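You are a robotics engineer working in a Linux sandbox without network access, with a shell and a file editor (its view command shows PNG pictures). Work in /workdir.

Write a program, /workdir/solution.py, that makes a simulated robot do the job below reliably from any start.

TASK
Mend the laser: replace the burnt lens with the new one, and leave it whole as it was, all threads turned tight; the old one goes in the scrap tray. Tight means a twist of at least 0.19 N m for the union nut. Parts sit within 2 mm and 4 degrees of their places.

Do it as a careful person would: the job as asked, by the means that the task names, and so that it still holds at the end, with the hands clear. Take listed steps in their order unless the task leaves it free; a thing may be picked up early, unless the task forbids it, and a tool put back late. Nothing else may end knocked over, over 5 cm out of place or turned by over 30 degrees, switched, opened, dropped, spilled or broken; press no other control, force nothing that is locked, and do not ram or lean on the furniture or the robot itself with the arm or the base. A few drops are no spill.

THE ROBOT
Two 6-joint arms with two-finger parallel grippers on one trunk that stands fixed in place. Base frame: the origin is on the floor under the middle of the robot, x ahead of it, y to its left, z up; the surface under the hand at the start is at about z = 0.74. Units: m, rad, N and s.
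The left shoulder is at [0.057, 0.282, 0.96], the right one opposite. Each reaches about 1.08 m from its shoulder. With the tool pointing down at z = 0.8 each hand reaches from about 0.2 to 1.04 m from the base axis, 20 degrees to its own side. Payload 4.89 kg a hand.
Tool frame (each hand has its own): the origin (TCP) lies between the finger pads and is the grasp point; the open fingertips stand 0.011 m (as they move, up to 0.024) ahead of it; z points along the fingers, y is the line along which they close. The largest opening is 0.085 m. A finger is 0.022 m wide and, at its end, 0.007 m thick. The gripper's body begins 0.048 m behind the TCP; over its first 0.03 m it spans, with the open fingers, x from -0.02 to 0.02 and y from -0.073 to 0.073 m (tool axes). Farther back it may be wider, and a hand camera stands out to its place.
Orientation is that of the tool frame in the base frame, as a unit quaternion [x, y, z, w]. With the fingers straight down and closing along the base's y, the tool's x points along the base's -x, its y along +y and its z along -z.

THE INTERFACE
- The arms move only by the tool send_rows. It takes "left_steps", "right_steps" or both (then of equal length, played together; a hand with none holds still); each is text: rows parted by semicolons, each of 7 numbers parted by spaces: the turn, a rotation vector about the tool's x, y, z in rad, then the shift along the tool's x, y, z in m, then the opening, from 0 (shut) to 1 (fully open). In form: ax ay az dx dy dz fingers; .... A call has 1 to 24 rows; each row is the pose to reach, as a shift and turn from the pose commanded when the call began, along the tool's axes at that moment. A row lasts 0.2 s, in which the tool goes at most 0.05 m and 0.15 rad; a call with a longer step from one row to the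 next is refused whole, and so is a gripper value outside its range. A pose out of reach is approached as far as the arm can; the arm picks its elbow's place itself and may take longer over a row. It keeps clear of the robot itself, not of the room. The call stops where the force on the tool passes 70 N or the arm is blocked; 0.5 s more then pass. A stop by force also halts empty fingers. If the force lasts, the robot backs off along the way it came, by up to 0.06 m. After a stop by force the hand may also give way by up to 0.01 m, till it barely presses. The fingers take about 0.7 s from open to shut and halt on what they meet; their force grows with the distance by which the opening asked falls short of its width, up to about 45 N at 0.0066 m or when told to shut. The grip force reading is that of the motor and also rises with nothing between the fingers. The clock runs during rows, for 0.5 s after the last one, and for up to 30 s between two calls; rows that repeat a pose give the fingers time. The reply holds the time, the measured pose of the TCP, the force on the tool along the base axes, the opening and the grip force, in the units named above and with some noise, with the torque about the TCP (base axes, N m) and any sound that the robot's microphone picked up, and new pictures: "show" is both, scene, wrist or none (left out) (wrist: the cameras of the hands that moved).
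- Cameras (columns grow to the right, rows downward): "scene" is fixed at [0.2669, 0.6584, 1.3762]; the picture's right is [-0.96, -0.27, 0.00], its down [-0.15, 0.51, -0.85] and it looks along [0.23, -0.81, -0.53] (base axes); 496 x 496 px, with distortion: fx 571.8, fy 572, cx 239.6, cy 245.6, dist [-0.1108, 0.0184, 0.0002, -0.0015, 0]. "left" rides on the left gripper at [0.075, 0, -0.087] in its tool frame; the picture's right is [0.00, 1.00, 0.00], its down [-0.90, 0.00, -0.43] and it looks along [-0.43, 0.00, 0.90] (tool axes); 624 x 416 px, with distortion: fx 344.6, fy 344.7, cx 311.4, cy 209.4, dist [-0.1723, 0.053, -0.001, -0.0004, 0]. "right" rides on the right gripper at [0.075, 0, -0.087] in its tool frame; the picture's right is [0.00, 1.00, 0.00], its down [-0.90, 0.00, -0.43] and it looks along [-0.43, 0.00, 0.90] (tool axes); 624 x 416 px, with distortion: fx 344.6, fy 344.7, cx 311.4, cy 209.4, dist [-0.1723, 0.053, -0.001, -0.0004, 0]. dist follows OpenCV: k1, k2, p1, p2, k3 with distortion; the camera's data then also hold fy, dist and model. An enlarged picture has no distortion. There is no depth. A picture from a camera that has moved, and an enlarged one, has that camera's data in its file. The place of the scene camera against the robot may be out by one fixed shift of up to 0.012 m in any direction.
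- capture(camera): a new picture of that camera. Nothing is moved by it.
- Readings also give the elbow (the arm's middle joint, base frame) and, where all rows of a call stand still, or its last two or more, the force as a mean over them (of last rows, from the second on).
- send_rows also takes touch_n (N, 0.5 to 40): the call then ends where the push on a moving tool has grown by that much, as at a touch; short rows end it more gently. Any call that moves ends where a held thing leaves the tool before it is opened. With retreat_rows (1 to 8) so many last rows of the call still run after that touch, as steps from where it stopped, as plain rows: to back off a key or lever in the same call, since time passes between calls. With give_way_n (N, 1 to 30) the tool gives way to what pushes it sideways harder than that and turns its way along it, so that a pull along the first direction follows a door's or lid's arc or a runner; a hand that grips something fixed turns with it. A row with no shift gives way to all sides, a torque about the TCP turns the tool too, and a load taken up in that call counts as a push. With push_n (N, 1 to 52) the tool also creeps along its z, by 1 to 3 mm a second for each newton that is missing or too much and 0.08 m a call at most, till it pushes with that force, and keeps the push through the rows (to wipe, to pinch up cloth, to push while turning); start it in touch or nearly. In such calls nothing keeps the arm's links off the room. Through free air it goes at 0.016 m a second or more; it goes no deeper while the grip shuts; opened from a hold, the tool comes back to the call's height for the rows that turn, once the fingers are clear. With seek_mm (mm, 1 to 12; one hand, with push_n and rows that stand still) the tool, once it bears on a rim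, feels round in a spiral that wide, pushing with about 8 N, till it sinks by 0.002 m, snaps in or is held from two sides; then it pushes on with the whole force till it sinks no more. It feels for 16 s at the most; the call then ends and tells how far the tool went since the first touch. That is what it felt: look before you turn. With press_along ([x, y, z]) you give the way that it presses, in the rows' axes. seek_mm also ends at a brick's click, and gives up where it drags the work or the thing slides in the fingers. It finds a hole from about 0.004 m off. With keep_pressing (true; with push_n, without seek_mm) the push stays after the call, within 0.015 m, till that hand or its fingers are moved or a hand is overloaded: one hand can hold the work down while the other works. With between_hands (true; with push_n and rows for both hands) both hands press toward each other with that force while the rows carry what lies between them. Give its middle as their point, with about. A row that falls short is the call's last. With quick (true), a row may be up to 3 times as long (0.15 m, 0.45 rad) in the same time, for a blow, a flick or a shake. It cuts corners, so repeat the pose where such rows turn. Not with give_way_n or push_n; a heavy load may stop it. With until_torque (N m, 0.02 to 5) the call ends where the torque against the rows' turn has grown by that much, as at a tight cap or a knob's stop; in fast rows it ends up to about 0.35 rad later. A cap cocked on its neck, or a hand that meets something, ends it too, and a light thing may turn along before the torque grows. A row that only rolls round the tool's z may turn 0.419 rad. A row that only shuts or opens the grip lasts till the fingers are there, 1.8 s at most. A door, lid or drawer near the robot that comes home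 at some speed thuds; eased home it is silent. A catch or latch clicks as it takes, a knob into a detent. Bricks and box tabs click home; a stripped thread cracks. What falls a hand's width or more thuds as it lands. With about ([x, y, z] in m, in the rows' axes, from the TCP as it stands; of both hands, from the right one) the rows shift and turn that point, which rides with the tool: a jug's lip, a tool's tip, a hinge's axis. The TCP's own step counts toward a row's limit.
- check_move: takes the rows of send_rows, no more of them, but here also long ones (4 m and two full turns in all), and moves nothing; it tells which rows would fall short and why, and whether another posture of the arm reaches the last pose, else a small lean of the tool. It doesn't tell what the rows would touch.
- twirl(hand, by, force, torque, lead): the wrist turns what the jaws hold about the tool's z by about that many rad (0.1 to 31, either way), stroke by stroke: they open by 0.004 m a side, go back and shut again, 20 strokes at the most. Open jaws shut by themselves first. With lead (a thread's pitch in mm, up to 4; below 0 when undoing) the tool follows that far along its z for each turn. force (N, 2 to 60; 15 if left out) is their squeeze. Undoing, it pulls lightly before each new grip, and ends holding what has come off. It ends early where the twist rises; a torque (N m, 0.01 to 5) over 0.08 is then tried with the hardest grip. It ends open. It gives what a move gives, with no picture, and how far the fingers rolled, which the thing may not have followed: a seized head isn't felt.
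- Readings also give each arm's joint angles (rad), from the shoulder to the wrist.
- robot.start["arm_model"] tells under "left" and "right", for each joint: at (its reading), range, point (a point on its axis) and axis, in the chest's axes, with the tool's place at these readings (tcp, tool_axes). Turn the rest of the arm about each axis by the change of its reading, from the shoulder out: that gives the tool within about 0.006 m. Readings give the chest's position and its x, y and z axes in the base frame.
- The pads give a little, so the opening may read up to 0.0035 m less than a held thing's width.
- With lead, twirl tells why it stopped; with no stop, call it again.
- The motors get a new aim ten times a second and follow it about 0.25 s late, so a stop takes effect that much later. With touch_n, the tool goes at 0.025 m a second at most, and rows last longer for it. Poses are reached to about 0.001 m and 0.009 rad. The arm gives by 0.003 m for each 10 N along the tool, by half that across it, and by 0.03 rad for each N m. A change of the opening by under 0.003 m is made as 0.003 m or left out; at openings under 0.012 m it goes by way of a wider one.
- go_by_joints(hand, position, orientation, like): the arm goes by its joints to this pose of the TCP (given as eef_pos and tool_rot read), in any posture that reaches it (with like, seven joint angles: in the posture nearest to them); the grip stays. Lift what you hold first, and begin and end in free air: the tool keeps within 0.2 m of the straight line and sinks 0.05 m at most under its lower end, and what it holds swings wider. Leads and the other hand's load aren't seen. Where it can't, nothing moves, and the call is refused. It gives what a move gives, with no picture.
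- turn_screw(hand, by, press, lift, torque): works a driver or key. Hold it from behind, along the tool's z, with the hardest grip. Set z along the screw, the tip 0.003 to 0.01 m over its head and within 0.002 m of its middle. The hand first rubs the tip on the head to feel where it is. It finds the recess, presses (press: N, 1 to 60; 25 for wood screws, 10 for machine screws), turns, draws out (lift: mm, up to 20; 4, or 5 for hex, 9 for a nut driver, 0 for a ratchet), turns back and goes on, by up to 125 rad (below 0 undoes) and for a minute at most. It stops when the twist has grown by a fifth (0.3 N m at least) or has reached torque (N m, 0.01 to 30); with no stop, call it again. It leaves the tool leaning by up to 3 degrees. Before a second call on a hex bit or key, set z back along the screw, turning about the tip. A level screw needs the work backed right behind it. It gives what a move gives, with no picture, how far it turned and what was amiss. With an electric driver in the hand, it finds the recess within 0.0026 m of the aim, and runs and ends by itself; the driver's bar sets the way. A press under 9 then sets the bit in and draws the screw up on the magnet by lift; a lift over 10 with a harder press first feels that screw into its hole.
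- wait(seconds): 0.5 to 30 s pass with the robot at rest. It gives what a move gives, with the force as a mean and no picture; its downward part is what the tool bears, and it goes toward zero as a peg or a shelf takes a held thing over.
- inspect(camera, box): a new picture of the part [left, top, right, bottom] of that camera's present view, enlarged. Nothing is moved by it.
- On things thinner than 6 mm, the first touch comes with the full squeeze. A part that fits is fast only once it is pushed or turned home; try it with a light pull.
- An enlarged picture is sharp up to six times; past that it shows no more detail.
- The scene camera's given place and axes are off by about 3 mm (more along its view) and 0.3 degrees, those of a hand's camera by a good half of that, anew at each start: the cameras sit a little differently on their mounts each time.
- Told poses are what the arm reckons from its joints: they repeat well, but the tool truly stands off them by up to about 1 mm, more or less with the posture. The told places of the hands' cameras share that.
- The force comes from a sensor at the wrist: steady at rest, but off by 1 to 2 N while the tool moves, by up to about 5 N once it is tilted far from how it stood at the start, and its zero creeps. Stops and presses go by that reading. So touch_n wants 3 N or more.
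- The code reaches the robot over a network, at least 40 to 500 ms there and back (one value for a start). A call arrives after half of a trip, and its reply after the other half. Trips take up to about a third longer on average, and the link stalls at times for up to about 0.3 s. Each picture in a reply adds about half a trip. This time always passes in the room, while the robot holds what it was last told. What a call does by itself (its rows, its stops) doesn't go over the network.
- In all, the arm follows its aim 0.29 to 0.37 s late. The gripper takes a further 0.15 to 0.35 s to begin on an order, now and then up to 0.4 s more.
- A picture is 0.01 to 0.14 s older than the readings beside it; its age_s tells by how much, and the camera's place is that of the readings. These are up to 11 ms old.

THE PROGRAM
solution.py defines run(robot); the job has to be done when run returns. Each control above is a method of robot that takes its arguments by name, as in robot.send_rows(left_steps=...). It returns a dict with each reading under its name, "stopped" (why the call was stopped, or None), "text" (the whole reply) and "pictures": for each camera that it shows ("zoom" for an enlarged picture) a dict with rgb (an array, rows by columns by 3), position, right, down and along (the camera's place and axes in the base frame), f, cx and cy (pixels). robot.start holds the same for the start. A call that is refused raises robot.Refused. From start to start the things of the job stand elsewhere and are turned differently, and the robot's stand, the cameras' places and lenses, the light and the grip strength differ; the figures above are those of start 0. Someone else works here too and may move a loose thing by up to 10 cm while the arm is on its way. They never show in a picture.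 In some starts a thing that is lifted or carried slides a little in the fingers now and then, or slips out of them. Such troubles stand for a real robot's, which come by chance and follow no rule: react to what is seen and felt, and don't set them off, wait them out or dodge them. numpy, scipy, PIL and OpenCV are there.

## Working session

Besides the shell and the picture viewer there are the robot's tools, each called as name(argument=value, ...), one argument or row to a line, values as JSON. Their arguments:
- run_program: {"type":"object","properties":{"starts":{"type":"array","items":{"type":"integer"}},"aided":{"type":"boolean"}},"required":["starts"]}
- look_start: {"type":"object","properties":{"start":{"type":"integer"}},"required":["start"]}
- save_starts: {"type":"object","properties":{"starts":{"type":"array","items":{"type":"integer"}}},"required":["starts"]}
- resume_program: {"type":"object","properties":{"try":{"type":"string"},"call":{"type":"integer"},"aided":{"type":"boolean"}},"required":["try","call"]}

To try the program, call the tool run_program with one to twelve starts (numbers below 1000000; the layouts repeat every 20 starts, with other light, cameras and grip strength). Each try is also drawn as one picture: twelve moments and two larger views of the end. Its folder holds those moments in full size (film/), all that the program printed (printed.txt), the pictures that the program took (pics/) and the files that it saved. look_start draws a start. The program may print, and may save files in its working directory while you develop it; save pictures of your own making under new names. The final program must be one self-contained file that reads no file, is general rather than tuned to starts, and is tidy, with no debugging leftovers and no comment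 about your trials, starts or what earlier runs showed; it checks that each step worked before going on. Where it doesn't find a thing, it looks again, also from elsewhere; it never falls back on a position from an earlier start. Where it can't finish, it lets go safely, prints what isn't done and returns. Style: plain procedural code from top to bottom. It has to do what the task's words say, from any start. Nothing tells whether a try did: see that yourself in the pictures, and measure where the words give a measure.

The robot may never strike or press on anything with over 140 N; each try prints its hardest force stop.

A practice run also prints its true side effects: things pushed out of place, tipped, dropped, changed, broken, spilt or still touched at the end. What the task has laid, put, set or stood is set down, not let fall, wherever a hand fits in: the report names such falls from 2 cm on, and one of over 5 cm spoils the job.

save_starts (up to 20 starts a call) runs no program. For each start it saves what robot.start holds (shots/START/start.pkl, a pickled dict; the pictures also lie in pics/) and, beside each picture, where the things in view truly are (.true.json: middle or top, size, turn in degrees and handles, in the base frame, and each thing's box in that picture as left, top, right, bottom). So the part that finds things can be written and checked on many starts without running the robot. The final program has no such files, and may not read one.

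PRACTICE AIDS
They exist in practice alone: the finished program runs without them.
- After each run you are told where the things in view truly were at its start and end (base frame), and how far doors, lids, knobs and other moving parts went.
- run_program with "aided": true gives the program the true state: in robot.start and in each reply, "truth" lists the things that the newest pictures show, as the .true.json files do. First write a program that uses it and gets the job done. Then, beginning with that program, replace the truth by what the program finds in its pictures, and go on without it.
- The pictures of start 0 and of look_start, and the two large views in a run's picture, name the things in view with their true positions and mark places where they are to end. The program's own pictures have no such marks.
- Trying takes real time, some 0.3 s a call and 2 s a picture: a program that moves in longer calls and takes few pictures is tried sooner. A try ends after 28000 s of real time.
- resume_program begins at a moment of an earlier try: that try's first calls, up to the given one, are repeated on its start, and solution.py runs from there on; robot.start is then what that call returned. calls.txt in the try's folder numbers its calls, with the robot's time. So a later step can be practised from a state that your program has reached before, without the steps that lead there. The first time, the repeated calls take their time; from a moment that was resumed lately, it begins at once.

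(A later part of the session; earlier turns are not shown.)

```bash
def is_in_tray(job, thing):
    return beyond_tray(job, thing.middle) < -0.005 and thing.low < job.table + 0.012


def scrap_burnt_lens(job):
    """Take the burnt lens from the head, or from wherever it has got to, and set it down in the scrap tray."""
    names = ('burnt lens',)
    thing = find_on_head(job, names) or locate(job, names)
    for _ in range(TRIES):
        try:
            take(job, thing)
            for _ in range(3):
                locate_tray(job)
                place = job.tray[0] + TRAY_FLOOR * UP
                poses = [(position_for(job, place, yaw, lean), yaw, lean)
                         for yaw in job.yaw + YAWS for lean in MOST_LEAN * np.linspace(-1, 1, 5)]
                if set_down(job, place, *roomiest(job, poses, room(job, height_map(job), poses, job.width + 0.014))[0][1:]):
                    break
            else:
                raise Stuck('the burnt lens could not be set down in the scrap tray')
            thing = locate(job, names)
            if is_in_tray(job, thing):
                return
        except Slipped:
            recover(job)
            thing = find_on_head(job, names) or locate(job, names)
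    if not is_in_tray(job, thing):
        raise Stuck('the burnt lens could not be brought to the scrap tray')


def put_on(job, names):
    """Fetch these parts from the table and seat them on the head, lowest first."""
    askew = None
    for _ in range(TRIES + 3 * len(names)):
        try:
            thing = askew or locate(job, names)
            askew = None
            take(job, thing)
            if not (thing.upright and seat_on_head(job)):
                park(job)
                continue
            let_go(job)
        except Slipped:
            recover(job)
        thing = find_on_head(job, names)
        if thing is None:
            continue
        if np.linalg.norm((thing.foot - job.head)[:2]) > 0.0018 or thing.foot[2] > resting_level(job, thing.pile) + 0.002:
            askew = thing
        else:
            names = names[len(thing.pile.names):]
            if not names:
                return
    raise Stuck(f'the {names[0]} could not be seated')


def withdraw(job):
    """Set down whatever is still held, and take the open hand up and away from the head."""
    if job.held:
        try:
            park(job)
        except (Stuck, Slipped, job.robot.Refused):
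            move(job, [*job.aim[:2], job.table], step=0.004, touch_n=4)
    job.held = None
    set_fingers(job, max(job.opening, job.width + 0.014))
    move(job, [*job.aim[:2], max(job.aim[2], job.table + 0.3)], step=0.025)


def run(robot):
    job = SimpleNamespace(robot=robot, opening=FULL_OPENING, held=None, camera_error=np.zeros(3), table=0.74,
                          head=None, tray=None, loose={}, cells=None, wood=None,
                          shoulder=np.array(robot.start['chest position']) + [0.06, -0.42, 0])
    note_readings(job, robot.start)
    set_aim(job, job.position, job.turn)
    try:
        park_left_arm(robot)
        job.head = find_head(job)
        measure_head(job)
        locate(job, ('new lens',))
        locate_tray(job)
        take_off(job, ('nut',))
        take_off(job, STACK)
        scrap_burnt_lens(job)
        put_on(job, ('new lens',))
        put_on(job, STACK)
        put_on(job, ('nut',))
        twist = screw_on(job)
        nut = find_on_head(job, ('nut',))
        if nut is None or nut.foot[2] > job.table + nut.pile.seat + 0.002:
            raise Stuck('the nut is tight but not down on its seat')
        print(f'Done: the new lens is in, the nut is tight ({twist:.2f} N m) and the burnt lens is in the scrap tray.')
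    except (Stuck, Slipped, robot.Refused) as trouble:
        print(f'Not finished: {trouble}')
    withdraw(job)
'''
s=s.replace("blurs=(3.0, 2.2, 1.4, 1.0, 0.6, 0.6))","blurs=BLURS)").replace("TRIES = 5\n","TRIES = 5\nYAWS = 0.3 * np.arange(-16, 17)\nBLURS = (3.0, 2.2, 1.4, 1.0, 0.6, 0.6)\n")
open('main.py','w').write(s)
E
cat > t3.py <<'E'
# regression of the new fits on the logged normal runs
import pickle,glob,re,sys
import main as M
from devlib import *
from scipy.spatial.transform import Rotation as R
np.set_printoptions(precision=1,suppress=True,linewidth=200)
UP=M.UP
for d in sorted(glob.glob('runs/019*')):
    D=runpics(d); J=D['job']; ps=D['pics']; head=J['head']; tb=J['table']
    k=[i for i,p in enumerate(ps) if abs(p['position'][2]-0.96)<0.004][:4]
    w=M.pile_of('nut','outer cone'); feet=[];terms=[];ag=[]
    p=ready(ps[0]); g=M.thing_at(w,np.array([.5,0,.804])); sh=M.grid_round(np.zeros(3),0.33,0.004).reshape(-1,3); sc=M.likeness([p],g,sh)
    far=np.linalg.norm((g.foot+sh-head)[:,:2],axis=1)>0.03
    r=M.recognise([ready(ps[k[0]-1])],[M.thing_at(w,head+[.006,-.005,.064])],0.03)
    for i in k:
        t,a=M.fit_rims([ready(ps[i])],M.thing_at(w,np.array([*head[:2]+.001,.804])),[.005*M.EAST,.005*M.NORTH]); feet.append(t.foot[:2]); ag.append(a); terms.append(np.hstack([np.eye(2),R.from_quat(ps[i]['quat']).as_matrix()[:2,:2]]))
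    h=np.linalg.lstsq(np.vstack(terms),np.hstack(feet),rcond=None)[0][:2]
    nut=M.thing_at(M.pile_of('nut'),head+.064*UP); q=ps[k[-1]+1]; t,a=M.fit_rims([ready(q)],nut,.005*np.eye(3)); cam=R.from_quat(q['quat']).inv().apply(nut.foot-t.foot)
    loads=[]
    for q in ps:
        if q['held'] and q['position'][2]<0.97 and not(q['held']=='burnt lens' and q['position'][2]>0.89):
            pile=M.pile_of(*(M.STACK if q['held']=='stack' else (q['held'],))); T=R.from_quat(q['quat']); x,y,z=T.as_matrix().T
            f=q['position']+T.apply([0,0,0.058 if q['held']=='nut' else .0245]); t,a2=M.fit_rims([ready(q)],M.thing_at(pile,f),[.004*x,.002*y,.004*z]); e=T.inv().apply(t.foot-q['position'])*1000
            loads.append('%.1f/%.1f/%d'%(e[0],e[2],a2*100))
    print(d[-2:],'find %.2f/%.2f'%(sc[~far].max(),sc[far].max()),r and (r.foot-head)*1000,'dh',(h-head[:2])*1000,'a%.2f'%min(ag),'dcam',(cam-J['camera_error'])*1000,*loads[1::2])
E
python3 t3.py
```

```text
33 find 0.97/0.78 [-1.8 -2.3 65.7] dh [ 0.  -0.1] a0.18 dcam [ 0.1  0.  -0.1] 1.0/58.2/27 -0.5/24.5/22 -0.2/24.5/18 -0.4/25.2/19 0.1/24.7/21 0.1/57.6/26
40 find 0.89/0.74 [-3.3 -0.6 64.3] dh [0. 0.] a0.15 dcam [ 0.1 -0.  -0.2]
41 find 1.02/0.79 [-2.1  0.8 67.1] dh [-0. -0.] a0.18 dcam [-0. -0. -0.] -0.1/58.4/27 0.0/25.0/23 0.1/25.3/20 -0.3/25.5/21 -1.1/24.3/22 -0.0/58.6/27
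42 find 0.94/0.76 [ 1.5 -0.9 62. ] dh [-0. -0.] a0.19 dcam [0.  0.  0.1] 1.7/57.8/29 0.2/24.8/24 0.3/24.6/20 -0.0/25.0/20 -0.9/24.1/24 -0.1/57.6/29
43 find 1.02/0.79 [-0.  -0.1 65.4] dh [-0.  0.] a0.19 dcam [-0.   0.1  0. ] -0.4/58.7/28 -0.0/24.3/25 -0.2/25.5/22 -0.5/25.1/22 0.1/24.3/24 -0.9/58.3/29
44 find 0.99/0.19 [-1.  -0.9 64.5] dh [-0.  -0.1] a0.21 dcam [ 0.   0.  -0.1] 1.4/59.1/27 -0.5/24.6/23 -0.2/24.6/19 -0.5/25.2/20 -0.5/24.4/22 0.1/58.7/28
45 find 0.56/0.71 [ 1.2 -1.1 61.3] dh [ 0. -0.] a0.18 dcam [-0.3  0.   0.3] 1.2/58.0/25 -0.8/24.5/22 0.0/23.8/19 0.3/23.8/19 -0.0/24.4/22 0.7/58.4/26
46 find 1.02/0.76 [-0.3 -1.5 65.2] dh [-0. -0.] a0.19 dcam [-0.1 -0.   0.1] -1.0/57.9/29 -0.2/24.0/23 0.4/24.4/20 -0.3/23.8/20 -0.3/24.2/23 0.2/58.3/28
47 find 0.92/0.30 [ 0.4 -1.3 63.7] dh [-0.  0.] a0.16 dcam [-0.1  0.  -0. ] 0.6/58.4/18
48 find 0.60/0.78 [ 0.7 -1.4 62.1] dh [-0. -0.] a0.19 dcam [-0.  -0.   0.1] -0.8/58.3/30 -0.7/24.3/25 -0.3/24.5/21 0.0/24.0/22 0.1/23.4/25 -0.1/58.1/30
49 find 0.82/0.76 [-1.4 -1.5 65.2] dh [0.  0.1] a0.18 dcam [-0.1 -0.   0.2] 0.3/63.9/24 0.3/24.4/21 0.3/24.7/17 0.2/27.8/17 -0.1/24.9/21 0.5/58.2/23
50 find 1.02/0.22 [-0.5 -0.7 61.6] dh [-0.   0.1] a0.16 dcam [-0. -0.  0.] 1.1/58.1/24 -0.1/24.4/22 0.2/24.3/18 -0.8/24.9/18 -0.5/24.5/22 -0.2/58.3/25
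```

```bash
cd /workdir && ls && wc -l main.py dev.py summ.py drop.py
```

```text
__pycache__
a.png
dev.py
devlib.py
drop.py
hack1.py
heat.py
lg.sh
lib.py
main.py
mont.py
p1.py
pics
poses020.pkl
prof.py
rel.py
runs
shots
solution.py
start0
summ.py
t1.py
t2.py
t3.py
t4.py
t5.py
t6.py
v
vis.py
 1060 main.py
   73 dev.py
   13 summ.py
   41 drop.py
 1187 total
```

```bash
cd /workdir && sed -n 1,420p main.py
```

```text
"""Replace the burnt lens of a laser head, with the right arm and its camera.

The union nut is unscrewed and parked, the rings and cones above the lens are lifted off together and parked, the
burnt lens is set down in the scrap tray, and the head is built up again on the new lens and tightened. Parts that
slip or are moved are looked for, stood upright if they have toppled, and put back in their order.
"""
from functools import lru_cache
from types import SimpleNamespace

import cv2
import numpy as np
from scipy.ndimage import distance_transform_edt, gaussian_filter, gaussian_filter1d
from scipy.spatial.transform import Rotation

MM = 0.001
EAST, NORTH, UP = np.eye(3)
FULL_OPENING = 0.085
MOST_LEAN = 0.75
CELL = 0.005
TRIES = 5
YAWS = 0.3 * np.arange(-16, 17)
BLURS = (3.0, 2.2, 1.4, 1.0, 0.6, 0.6)

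PITCH = 0.0015
THREAD_LENGTH = 0.0045
STROKE_YAWS = (-1.5, 1.64)
TIGHT = 0.4

TRAY_HALF = np.array([0.06, 0.05])
TRAY_HEIGHT = 0.025
TRAY_FLOOR = 0.004

# The parts are solids of revolution, given as (radius, height) in mm: the outline outside and in the bore, the rims
# that show as edges, and rings just under the skin that show the colour. seat is the height of the foot over the
# table when the part is fitted, and clear is the height of the head without this part and those above it.
RING_BORE = [(15.5, 0), (15.5, 4.3), (10.7, 4.3)]
LENS = dict(seat=75, clear=79, colour='red',
            outside=[(22, 0), (22, 12), (14, 12), (14, 16)], bore=RING_BORE + [(0, 4.3)],
            rims=[(22, 0.4), (22, 11.3), (13.9, 16), (10.9, 15.8), (15.5, 0), (10.7, 4.3)],
            skin=[(18.5, 1.2), (20.8, 6), (18, 10.8)], window=[(6, 5.5), (6, 14.8)])
PARTS = {
    'burnt lens': dict(LENS, glass='sooty'),
    'new lens': dict(LENS, glass='pale'),
    'seal ring': dict(seat=87, clear=91, colour='pale',
                      outside=[(22, 0), (22, 10), (14, 10), (14, 14)], bore=RING_BORE,
                      rims=[(22, 0), (22, 10.2), (13.9, 14), (10.7, 14), (15.5, 0), (10.7, 4.3)],
                      skin=[(18.5, 1.2), (20.8, 5), (18, 8.8)]),
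    'powder ring': dict(seat=97, clear=101, colour='yellow',
                        outside=[(22, 0), (22, 12), (14, 12), (14, 16)], bore=RING_BORE,
                        rims=[(22, 0.2), (22, 11.5), (13.9, 16), (10.7, 16), (15.5, 0), (10.7, 4.3)],
                        skin=[(18.5, 1.2), (20.8, 6), (18, 10.8)]),
    'inner cone': dict(seat=109, clear=113, colour='grey',
                       outside=[(22, 0), (22, 10), (14, 10), (4, 36)], bore=RING_BORE + [(2, 36)],
                       rims=[(22, 0), (22, 10.2), (4, 36), (15.3, 0)],
                       skin=[(18.5, 1.2), (20.8, 5), (18, 8.8), (9.5, 19), (5, 30)]),
    'outer cone': dict(seat=119, clear=145, colour='copper',
                       outside=[(22, 0), (22, 10), (18, 10), (7, 34)], bore=[(15.3, 0), (15.3, 10), (3.5, 34)],
                       rims=[(22, 0.3), (21.7, 10), (18, 10), (7, 34), (3.5, 34), (15.3, 0)],
                       skin=[(18.5, 1.2), (20.8, 5), (13.6, 17), (8.6, 28)]),
    'nut': dict(seat=64, clear=153, colour='dark',
                outside=[(29, 0), (29, 69), (27, 71)], bore=[(24, 0), (24, 65), (18.8, 65)],
                rims=[(29, 0.5), (29, 69), (27.1, 71.1), (18.8, 71.1)],
                skin=[(26.5, 1.2), (27.8, 12), (27.8, 35), (27.8, 58), (25, 69.8), (21.5, 69.8)]),
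}
STACK = ('seal ring', 'powder ring', 'inner cone', 'outer cone')
HEAD_HEIGHT = PARTS['nut']['clear'] * MM


class Slipped(Exception):
    """The part is not, or no longer, properly in the fingers."""


class Stuck(Exception):
    """The job cannot go on."""


# ---------------------------------------------------------------- shapes

def circle(radius, height, count=16):
    angle = np.linspace(0, 2 * np.pi, count, endpoint=False)
    return np.stack([radius * np.cos(angle), radius * np.sin(angle), np.full(count, height)], 1)


def grid_round(centre, half, step):
    """A square of level points round a point, as rows x columns x 3."""
    line = np.arange(-round(half / step), round(half / step) + 1) * step
    return centre + line[:, None, None] * EAST + line[None, :, None] * NORTH


@lru_cache(None)
def pile_of(*names):
    """The shape, in metres, of one part or of several that sit in one another, lowest first."""
    first = PARTS[names[0]]
    pile = SimpleNamespace(names=names, seat=first['seat'] * MM, clear=first['clear'] * MM,
                           sections=[], rims=[], skin=[])
    for part in map(PARTS.get, names):
        lines = {key: (np.array(part[key]) + [0, part['seat'] - first['seat']]) * MM
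                 for key in ('outside', 'bore', 'rims', 'skin', 'window') if key in part}
        pile.sections.append((lines['outside'], lines['bore']))
        pile.rims += [circle(*rim, 96) for rim in lines['rims']]
        pile.skin += [(np.vstack([circle(*ring) for ring in lines[key]]), part[colour])
                      for key, colour in (('skin', 'colour'), ('window', 'glass')) if key in lines]
    pile.rims = np.array(pile.rims)
    pile.outline = np.vstack([outside for outside, _ in pile.sections])
    pile.radius, pile.height = pile.outline.max(0)
    pile.grip = 0.0455 if 'nut' in names else min(pile.sections[-1][0][1, 1] / 2, 0.011)
    return pile


def thing_at(pile, foot, axis=UP):
    """A pile in a pose, with its middle, its lowest and highest level, and the radius that it covers on the table."""
    slant = np.hypot(*axis[:2])
    level, spread = foot[2] + pile.outline[:, 1] * axis[2], pile.outline[:, 0] * slant
    return SimpleNamespace(pile=pile, foot=foot, axis=axis, middle=foot + axis * pile.height / 2,
                           low=(level - spread).min(), high=(level + spread).max(),
                           radius=np.hypot(pile.radius, slant * pile.height / 2), upright=axis[2] > 0.98,
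                           frame=Rotation.align_vectors([axis], [UP])[0].as_matrix())


def resting_poses(pile, point):
    """The ways in which a pile can rest on a level place: upright, on its side, and a flat one upside down."""
    tilts = [np.pi / 2, 2.11] if 'cone' in pile.names[-1] else [np.pi / 2, np.pi]
    axes = [UP] + [axis for tilt in tilts for axis in circle(np.sin(tilt), np.cos(tilt), 16 if tilt < np.pi else 1)]
    things = [thing_at(pile, -axis * pile.height / 2, axis) for axis in axes]
    return [thing_at(pile, point + thing.foot - thing.low * UP, thing.axis) for thing in things]


def in_sight(thing, points, eye):
    """Which points, given in a thing's own frame, it does not itself hide from an eye."""
    sight = (eye - thing.foot) @ thing.frame - points
    sight /= np.linalg.norm(sight, axis=-1, keepdims=True)
    ray = points[..., None, :] + sight[..., None, :] * np.geomspace(0.002, 0.1, 20)[:, None]
    radius, height = np.hypot(ray[..., 0], ray[..., 1]), ray[..., 2]
    solid = [(radius < np.interp(height, outside[:, 1], outside[:, 0], 0, 0) - 0.0002)
             & (radius > np.interp(height, bore[:, 1], bore[:, 0]) - 0.001) for outside, bore in thing.pile.sections]
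    return ~np.any(solid, (0, -1))


# ---------------------------------------------------------------- pictures

def ramp(value, zero, one):
    return np.clip((value - zero) / (one - zero), 0, 1)


def colour_maps(rgb):
    """How much each pixel looks like each material. The table's wood is the reference for brightness and cast."""
    image = cv2.GaussianBlur(rgb.astype(np.float32) / 255, (0, 0), 0.8)
    hue, sat, val = cv2.split(cv2.cvtColor(image, cv2.COLOR_RGB2HSV))
    woody = (hue > 12) & (hue < 60) & (sat > 0.2) & (sat < 0.6) & (val > 0.25)
    usual = np.float32([0.7, 0.56, 0.4])
    reference = np.median(image[woody], axis=0) if woody.mean() > 0.03 else usual
    glaring_wood = (val > 0.97) & (hue > 20) & (hue < 65) & (sat > 0.1) & (sat < 0.45)
    glare = ramp(val, 0.9, 0.97)
    hue, sat, val = cv2.split(cv2.cvtColor(image * (usual / reference), cv2.COLOR_RGB2HSV))
    hue = (hue + 90) % 360 - 90
    lit = ramp(val, 0.1, 0.18)
    wood = ramp(hue, 20, 25) * ramp(hue, 46, 41) * ramp(sat, 0.24, 0.3) * ramp(sat, 0.64, 0.57) * ramp(val, 0.3, 0.38)
    maps = {'wood': np.maximum(wood, glaring_wood),
            'red': ramp(hue, -25, -15) * ramp(hue, 15, 10) * ramp(sat, 0.2, 0.35) * lit,
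            'copper': ramp(hue, 9, 14) * ramp(hue, 32, 27) * ramp(sat, 0.48, 0.58) * lit,
            'yellow': ramp(hue, 32, 37) * ramp(hue, 75, 65) * ramp(sat + 0.12 * glare, 0.55, 0.66) * lit,
            'dark': ramp(val, 0.42, 0.3) * ramp(sat * val, 0.17, 0.11),
            'grey': ramp(sat, 0.36, 0.26) * ramp(val, 0.12, 0.2) * (1 - 0.5 * ramp(val, 0.6, 0.75)) * ~glaring_wood,
            'pale': ramp(sat, 0.34, 0.24) * ramp(val, 0.36, 0.5) * ~glaring_wood}
    return dict(maps, sooty=(1 - maps['pale']) * (1 - maps['red']))


def gradients(rgb):
    image = cv2.GaussianBlur(np.sqrt(rgb.astype(np.float32) + 6), (0, 0), 0.6)
    return [cv2.Sobel(image, -1, *way) / 8 for way in ((1, 0), (0, 1))]


def project(pic, points):
    offset = points - pic['position']
    depth = np.maximum(offset @ pic['along'], 1e-3)
    x, y = offset @ pic['right'] / depth, offset @ pic['down'] / depth
    k1, k2, p1, p2, k3 = pic['dist']
    r2 = np.minimum(x * x + y * y, 3)
    k = 1 + r2 * (k1 + r2 * (k2 + r2 * k3))
    u = x * k + 2 * p1 * x * y + p2 * (r2 + 2 * x * x)
    v = y * k + 2 * p2 * x * y + p1 * (r2 + 2 * y * y)
    return np.stack([pic['f'] * u + pic['cx'], pic['fy'] * v + pic['cy']], -1)


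def sample(image, pixels):
    grid = pixels.reshape(-1, pixels.shape[-2], 2).astype(np.float32)
    return cv2.remap(image, grid, None, cv2.INTER_LINEAR).reshape(pixels.shape[:-1] + image.shape[2:])


def share(pic, colour, points, places):
    """For each place, how much of a patch of points round it has a colour in the picture (0 to 1)."""
    pixels = project(pic, places[:, None] + points)
    seen = sample(pic['open'], pixels)
    return (sample(pic[colour], pixels) * seen).sum(1) / np.maximum(seen.sum(1), 0.6 * len(points))


def likeness(pics, thing, shifts):
    """For each shift of a thing, how well the pictures show its colours on its skin and none of them just outside."""
    feet = thing.foot + shifts
    score, count = np.ones(len(feet)), 0
    for pic in pics:
        for points, colour in thing.pile.skin:
            points = points[in_sight(thing, points, pic['position'])] @ thing.frame.T
            if len(points):
                weight = min(len(points) / 16, 1)
                score *= (0.02 + share(pic, colour, points, feet)) ** weight
                count += weight
    score **= 1 / max(count, 1)
    rims = thing.pile.rims[:, ::4].reshape(-1, 3) @ thing.frame.T
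    for pic in pics:
        outward = Rotation.align_vectors([pic['position'] - thing.middle], [UP])[0].apply(circle(1, 0))
        halo = rims[np.argmax(rims @ outward.T, 0)] + 0.004 * outward
        halo = np.vstack([halo, (halo + np.roll(halo, 1, 0)) / 2])
        score *= 1 - share(pic, PARTS[thing.pile.names[-1]]['colour'], halo, feet) * 0.8
    return score


def rims_in_view(pic, thing):
    """The points on a thing's rims that a picture shows, their pixels, and the direction across the rim at each."""
    points = thing.foot + thing.pile.rims @ thing.frame.T
    pixels = project(pic, points)
    normals = (np.roll(pixels, 1, 1) - np.roll(pixels, -1, 1))[..., ::-1] * [1, -1]
    normals /= np.linalg.norm(normals, axis=-1, keepdims=True) + 1e-9
    seen = ((pixels > 2) & (pixels < np.array(pic['rgb'].shape[1::-1]) - 3)).all(-1)
    seen &= in_sight(thing, thing.pile.rims, pic['position'])
    return points[seen], pixels[seen], normals[seen]


def fit_rims(pics, thing, shifts, turns=(), blurs=BLURS):
    """Shift and turn a thing, within about the given spans, till its rims lie on edges in the pictures.

    Returns the thing in its new pose, and how well rims and edges agree.
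    """
    moves = np.array([[*shift, 0, 0, 0] for shift in shifts] + [[0, 0, 0, *turn] for turn in turns])
    across = np.arange(-40, 40.1, 0.5)
    random = np.random.default_rng(0)
    spread = np.eye(len(moves)) / 2
    for blur in blurs:
        edges, slopes = [], []
        for pic in pics:
            points, pixels, normals = rims_in_view(pic, thing)
            if len(points) < 30:
                return thing, 0.0
            strips = pixels[:, None] + normals[:, None] * across[:, None]
            change = sum(sample(pic['gradient'][way], strips) * normals[:, way, None, None] for way in (0, 1))
            edges.append(np.linalg.norm(change, axis=-1))
            flow = moves[:, None, :3] + np.cross(moves[:, None, 3:], points - thing.middle)
            slopes.append(((project(pic, points + 0.01 * flow) - pixels) * normals).sum(-1) / 0.01)
        edge = np.vstack(edges)
        edge = edge / (edge + 0.2)
        ridge = cv2.GaussianBlur(edge, (0, 1), blur) - cv2.GaussianBlur(edge, (0, 1), 6 + 2 * blur)
        tried = random.normal(size=(1500, len(moves))) @ spread
        column = ((tried @ np.hstack(slopes) - across[0]) * 2 + 0.5).astype(int).clip(0, len(across) - 1)
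        agreement = ridge[np.arange(len(ridge)), column].mean(1)
        ranked = tried[np.argsort(-agreement)]
        spread = 1.2 * np.linalg.cholesky(np.cov(ranked[:45].T)).T
        step = ranked[:1 if blur > 1 else 8].mean(0) @ moves
        axis = Rotation.from_rotvec(step[3:]).apply(thing.axis)
        thing = thing_at(thing.pile, thing.middle + step[:3] - axis * thing.pile.height / 2, axis)
    return thing, agreement.max()


def recognise(pics, guesses, span):
    """Of several guesses at what rests near a place and how, the one that the pictures bear out best, or None.

    The guesses are narrowed down by colour, by a rough fit of the rims and by a fine one.
    """
    shifts = grid_round(np.zeros(3), span, 0.003).reshape(-1, 3)
    spans = np.diag([0.004, 0.004, 0.003])
    ranked = []
    for guess in guesses:
        score = likeness(pics, guess, shifts)
        foot = guess.foot + shifts[score > score.max() - 0.02].mean(0)
        if score.max() > 0.3:
            ranked.append((score.max(), guess.low, thing_at(guess.pile, foot, guess.axis)))
    for count, blurs in ((80, BLURS[:2]), (8, BLURS)):
        entries, ranked = sorted(ranked, key=lambda entry: -entry[0])[:count], []
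        for _, floor, guess in entries:
            thing, agreement = fit_rims(pics, guess, spans, 0.15 * np.eye(3), blurs)
            extent = np.mean([len(rims_in_view(pic, thing)[0]) for pic in pics]) / 400
            merit = agreement * likeness(pics, thing, np.zeros((1, 3)))[0] * extent ** 0.4
            ranked.append((merit / (1 + ((thing.low - floor) / 0.012) ** 2), floor, thing))
    merit, _, thing = max(ranked, key=lambda entry: entry[0], default=(0, 0, None))
    if merit < 0.075:
        return None
    if abs(thing.axis[2]) > 0.98:
        axis = np.sign(thing.axis[2]) * UP
        thing = fit_rims(pics, thing_at(thing.pile, thing.middle - axis * thing.pile.height / 2, axis), spans)[0]
    return thing


def take_picture(job):
    """A picture from the hand, with its colour maps and the mask of what the fingers and their load leave open."""
    pic = dict(job.robot.capture(camera='right')['pictures']['right'])
    for key in ('position', 'right', 'down', 'along'):
        pic[key] = np.array(pic[key], float)
    pic['position'] += job.turn.apply(job.camera_error)
    pic.update(colour_maps(pic['rgb']), gradient=gradients(pic['rgb']))
    half = job.width / 2 - 0.004
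    (left, top), (right, _) = project(pic, job.position + job.turn.apply([[0.016, -half, 0.024], [0.016, half, 0.024]]))
    pic['open'] = np.ones(pic['rgb'].shape[:2], np.float32)
    pic['open'][int(top):, :int(left)] = pic['open'][int(top):, int(right):] = 0
    if job.held:
        load = load_at(job, job.position, job.turn)
        rims = project(pic, load.foot + load.pile.rims @ load.frame.T).reshape(-1, 2).astype(np.int32)
        cv2.fillConvexPoly(pic['open'], cv2.convexHull(rims), 0)
        cv2.polylines(pic['open'], [cv2.convexHull(rims)], True, 0, 25)
    if job.wood is not None and pic['position'][2] > job.table + 0.19:
        seen = table_in_view(job, pic)
        wood = cv2.morphologyEx(pic['wood'], cv2.MORPH_OPEN, np.ones((7, 7), np.uint8))
        job.wood[seen] = sample(wood, project(pic, job.cells))[seen] > 0.3
    return pic


# ---------------------------------------------------------------- the arm

def tool_turn(yaw, lean=0.0):
    """Fingers down, the camera on the robot's side at yaw 0; a positive lean tips the fingers away from the camera."""
    return Rotation.from_euler('ZY', [yaw, np.pi - lean])


def load_at(job, position, turn):
    """The held pile, as it is when the tool has this pose."""
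    return thing_at(job.held.pile, position + turn.apply(job.held.foot), turn.apply(job.held.axis))


def note_readings(job, reply):
    job.position = np.array(reply['right_eef_pos'], float)
    job.turn = Rotation.from_quat(reply['right_tool_rot'])
    job.twist = reply['right_wrist_torque'][2]
    job.width = reply['right_width']
    job.pan = reply['right_joint angles'][0]


def set_aim(job, position, turn):
    """Keep track of the commanded pose, which the rows count from. The yaw is unwrapped along the wrist's range."""
    job.aim, job.aim_turn = position, turn
    x, y, z = turn.as_matrix().T
    job.yaw = job.pan + (np.arctan2(-y[0], y[1]) - job.pan + np.pi) % (2 * np.pi) - np.pi
    job.lean = np.arctan2(-x[2], -z[2])


def send(job, rows, **stops):
    """Play rows of (turn, shift) with the present opening. Returns whether the call was stopped."""
    text = '; '.join(' '.join(f'{value:.5f}' for value in (*row, job.opening / FULL_OPENING)) for row in rows)
    reply = job.robot.send_rows(right_steps=text, **stops)
    note_readings(job, reply)
    if reply['stopped'] or 'out of reach' in reply['text']:
        set_aim(job, job.position, job.turn)
    else:
        set_aim(job, job.aim + job.aim_turn.apply(rows[-1][3:]), job.aim_turn * Rotation.from_rotvec(rows[-1][:3]))
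    if job.held and (job.width < 0.03 or 'left the tool' in reply['text']):
        raise Slipped
    return bool(reply['stopped'])


def move(job, target, yaw=None, lean=None, step=0.04, **stops):
    """Go straight to a pose. Returns whether something stopped the hand on the way."""
    goal = np.array([*target, job.yaw if yaw is None else yaw, job.lean if lean is None else lean])
    for _ in range(4):
        start = np.array([*job.aim, job.yaw, job.lean])
        count = int(max(np.linalg.norm((goal - start)[:3]) / step, np.linalg.norm((goal - start)[3:]) / 0.13)) + 1
        back = job.aim_turn.inv()
        rows = [[*(back * tool_turn(*pose[3:])).as_rotvec(), *back.apply(pose[:3] - job.aim)]
                for pose in np.linspace(start, goal, count + 1)[1:25]]
        if send(job, rows, **stops):
            return True
        if count <= 24:
            break
    # Single readings scatter, so the tracked pose is only drawn a little toward each.
    error = (job.aim_turn.inv() * job.turn).as_rotvec()
    set_aim(job, job.aim + 0.25 * (job.position - job.aim), job.aim_turn * Rotation.from_rotvec(0.25 * error))
    return False


def travel(job, target, yaw, lean=0.0):
    """Rise till the hand and its load pass over the head, go across, and come down to the target."""
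    height = job.table + HEAD_HEIGHT + 0.037
    if job.held:
        hang = max(-load_at(job, np.zeros(3), tool_turn(0, tilt)).low for tilt in np.linspace(job.lean, lean, 5))
        height = job.table + job.held.pile.clear + 0.012 + hang
    height = max(height, min(target[2], job.aim[2]))
    legs = [(target, yaw, lean)]
    if target[2] < height - 0.005:
        legs.insert(0, ([*target[:2], height], yaw, lean))
    if job.aim[2] < height - 0.005:
        legs.insert(0, ([*job.aim[:2], height], None, None))
    for leg in legs:
        if move(job, *leg, step=0.025 if job.held else 0.04):
            raise Stuck('the arm met something on its way')


def set_fingers(job, opening):
    job.opening = min(opening, FULL_OPENING)
    send(job, [np.zeros(6)] * 2)


def roll(job, angle, rise=0.0, step=0.4, **stops):
    """Roll the tool about its own axis, anticlockwise seen from above. Returns whether the call was stopped."""
    count = min(int(abs(angle) / step) + 1, 24)
    return send(job, [np.array([0, 0, -angle, 0, 0, -rise]) * (row + 1) / count for row in range(count)], **stops)


def spare_reach(job, position, yaw, lean=0.0):
    """How much farther out the arm could take the tool from this pose; also small near the ends of the wrist's roll."""
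    wrist = position - tool_turn(yaw, lean).apply([0, 0, 0.242]) - job.shoulder
    distance = max(np.hypot(*wrist[:2]), 0.14)
    longest = np.hypot(np.sqrt(max(0.817 ** 2 - wrist[2] ** 2, 0)) + 0.1 * np.cos(lean), 0.133)
    pan = np.arctan2(wrist[1], wrist[0]) - np.arcsin(0.133 / distance)
    return min(longest - distance, distance - 0.2, 0.2 * (2.9 - abs(yaw - pan)))


def within_reach(job, position):
    """The position itself, or the nearest one toward the shoulder that the upright tool reaches with some to spare."""
    outward = (position - job.shoulder) * [1, 1, 0]
    return position - outward / np.linalg.norm(outward) * max(0.02 - spare_reach(job, position, 0.0), 0)


def park_left_arm(robot):
    position = np.array(robot.start['left_eef_pos'], float)
```

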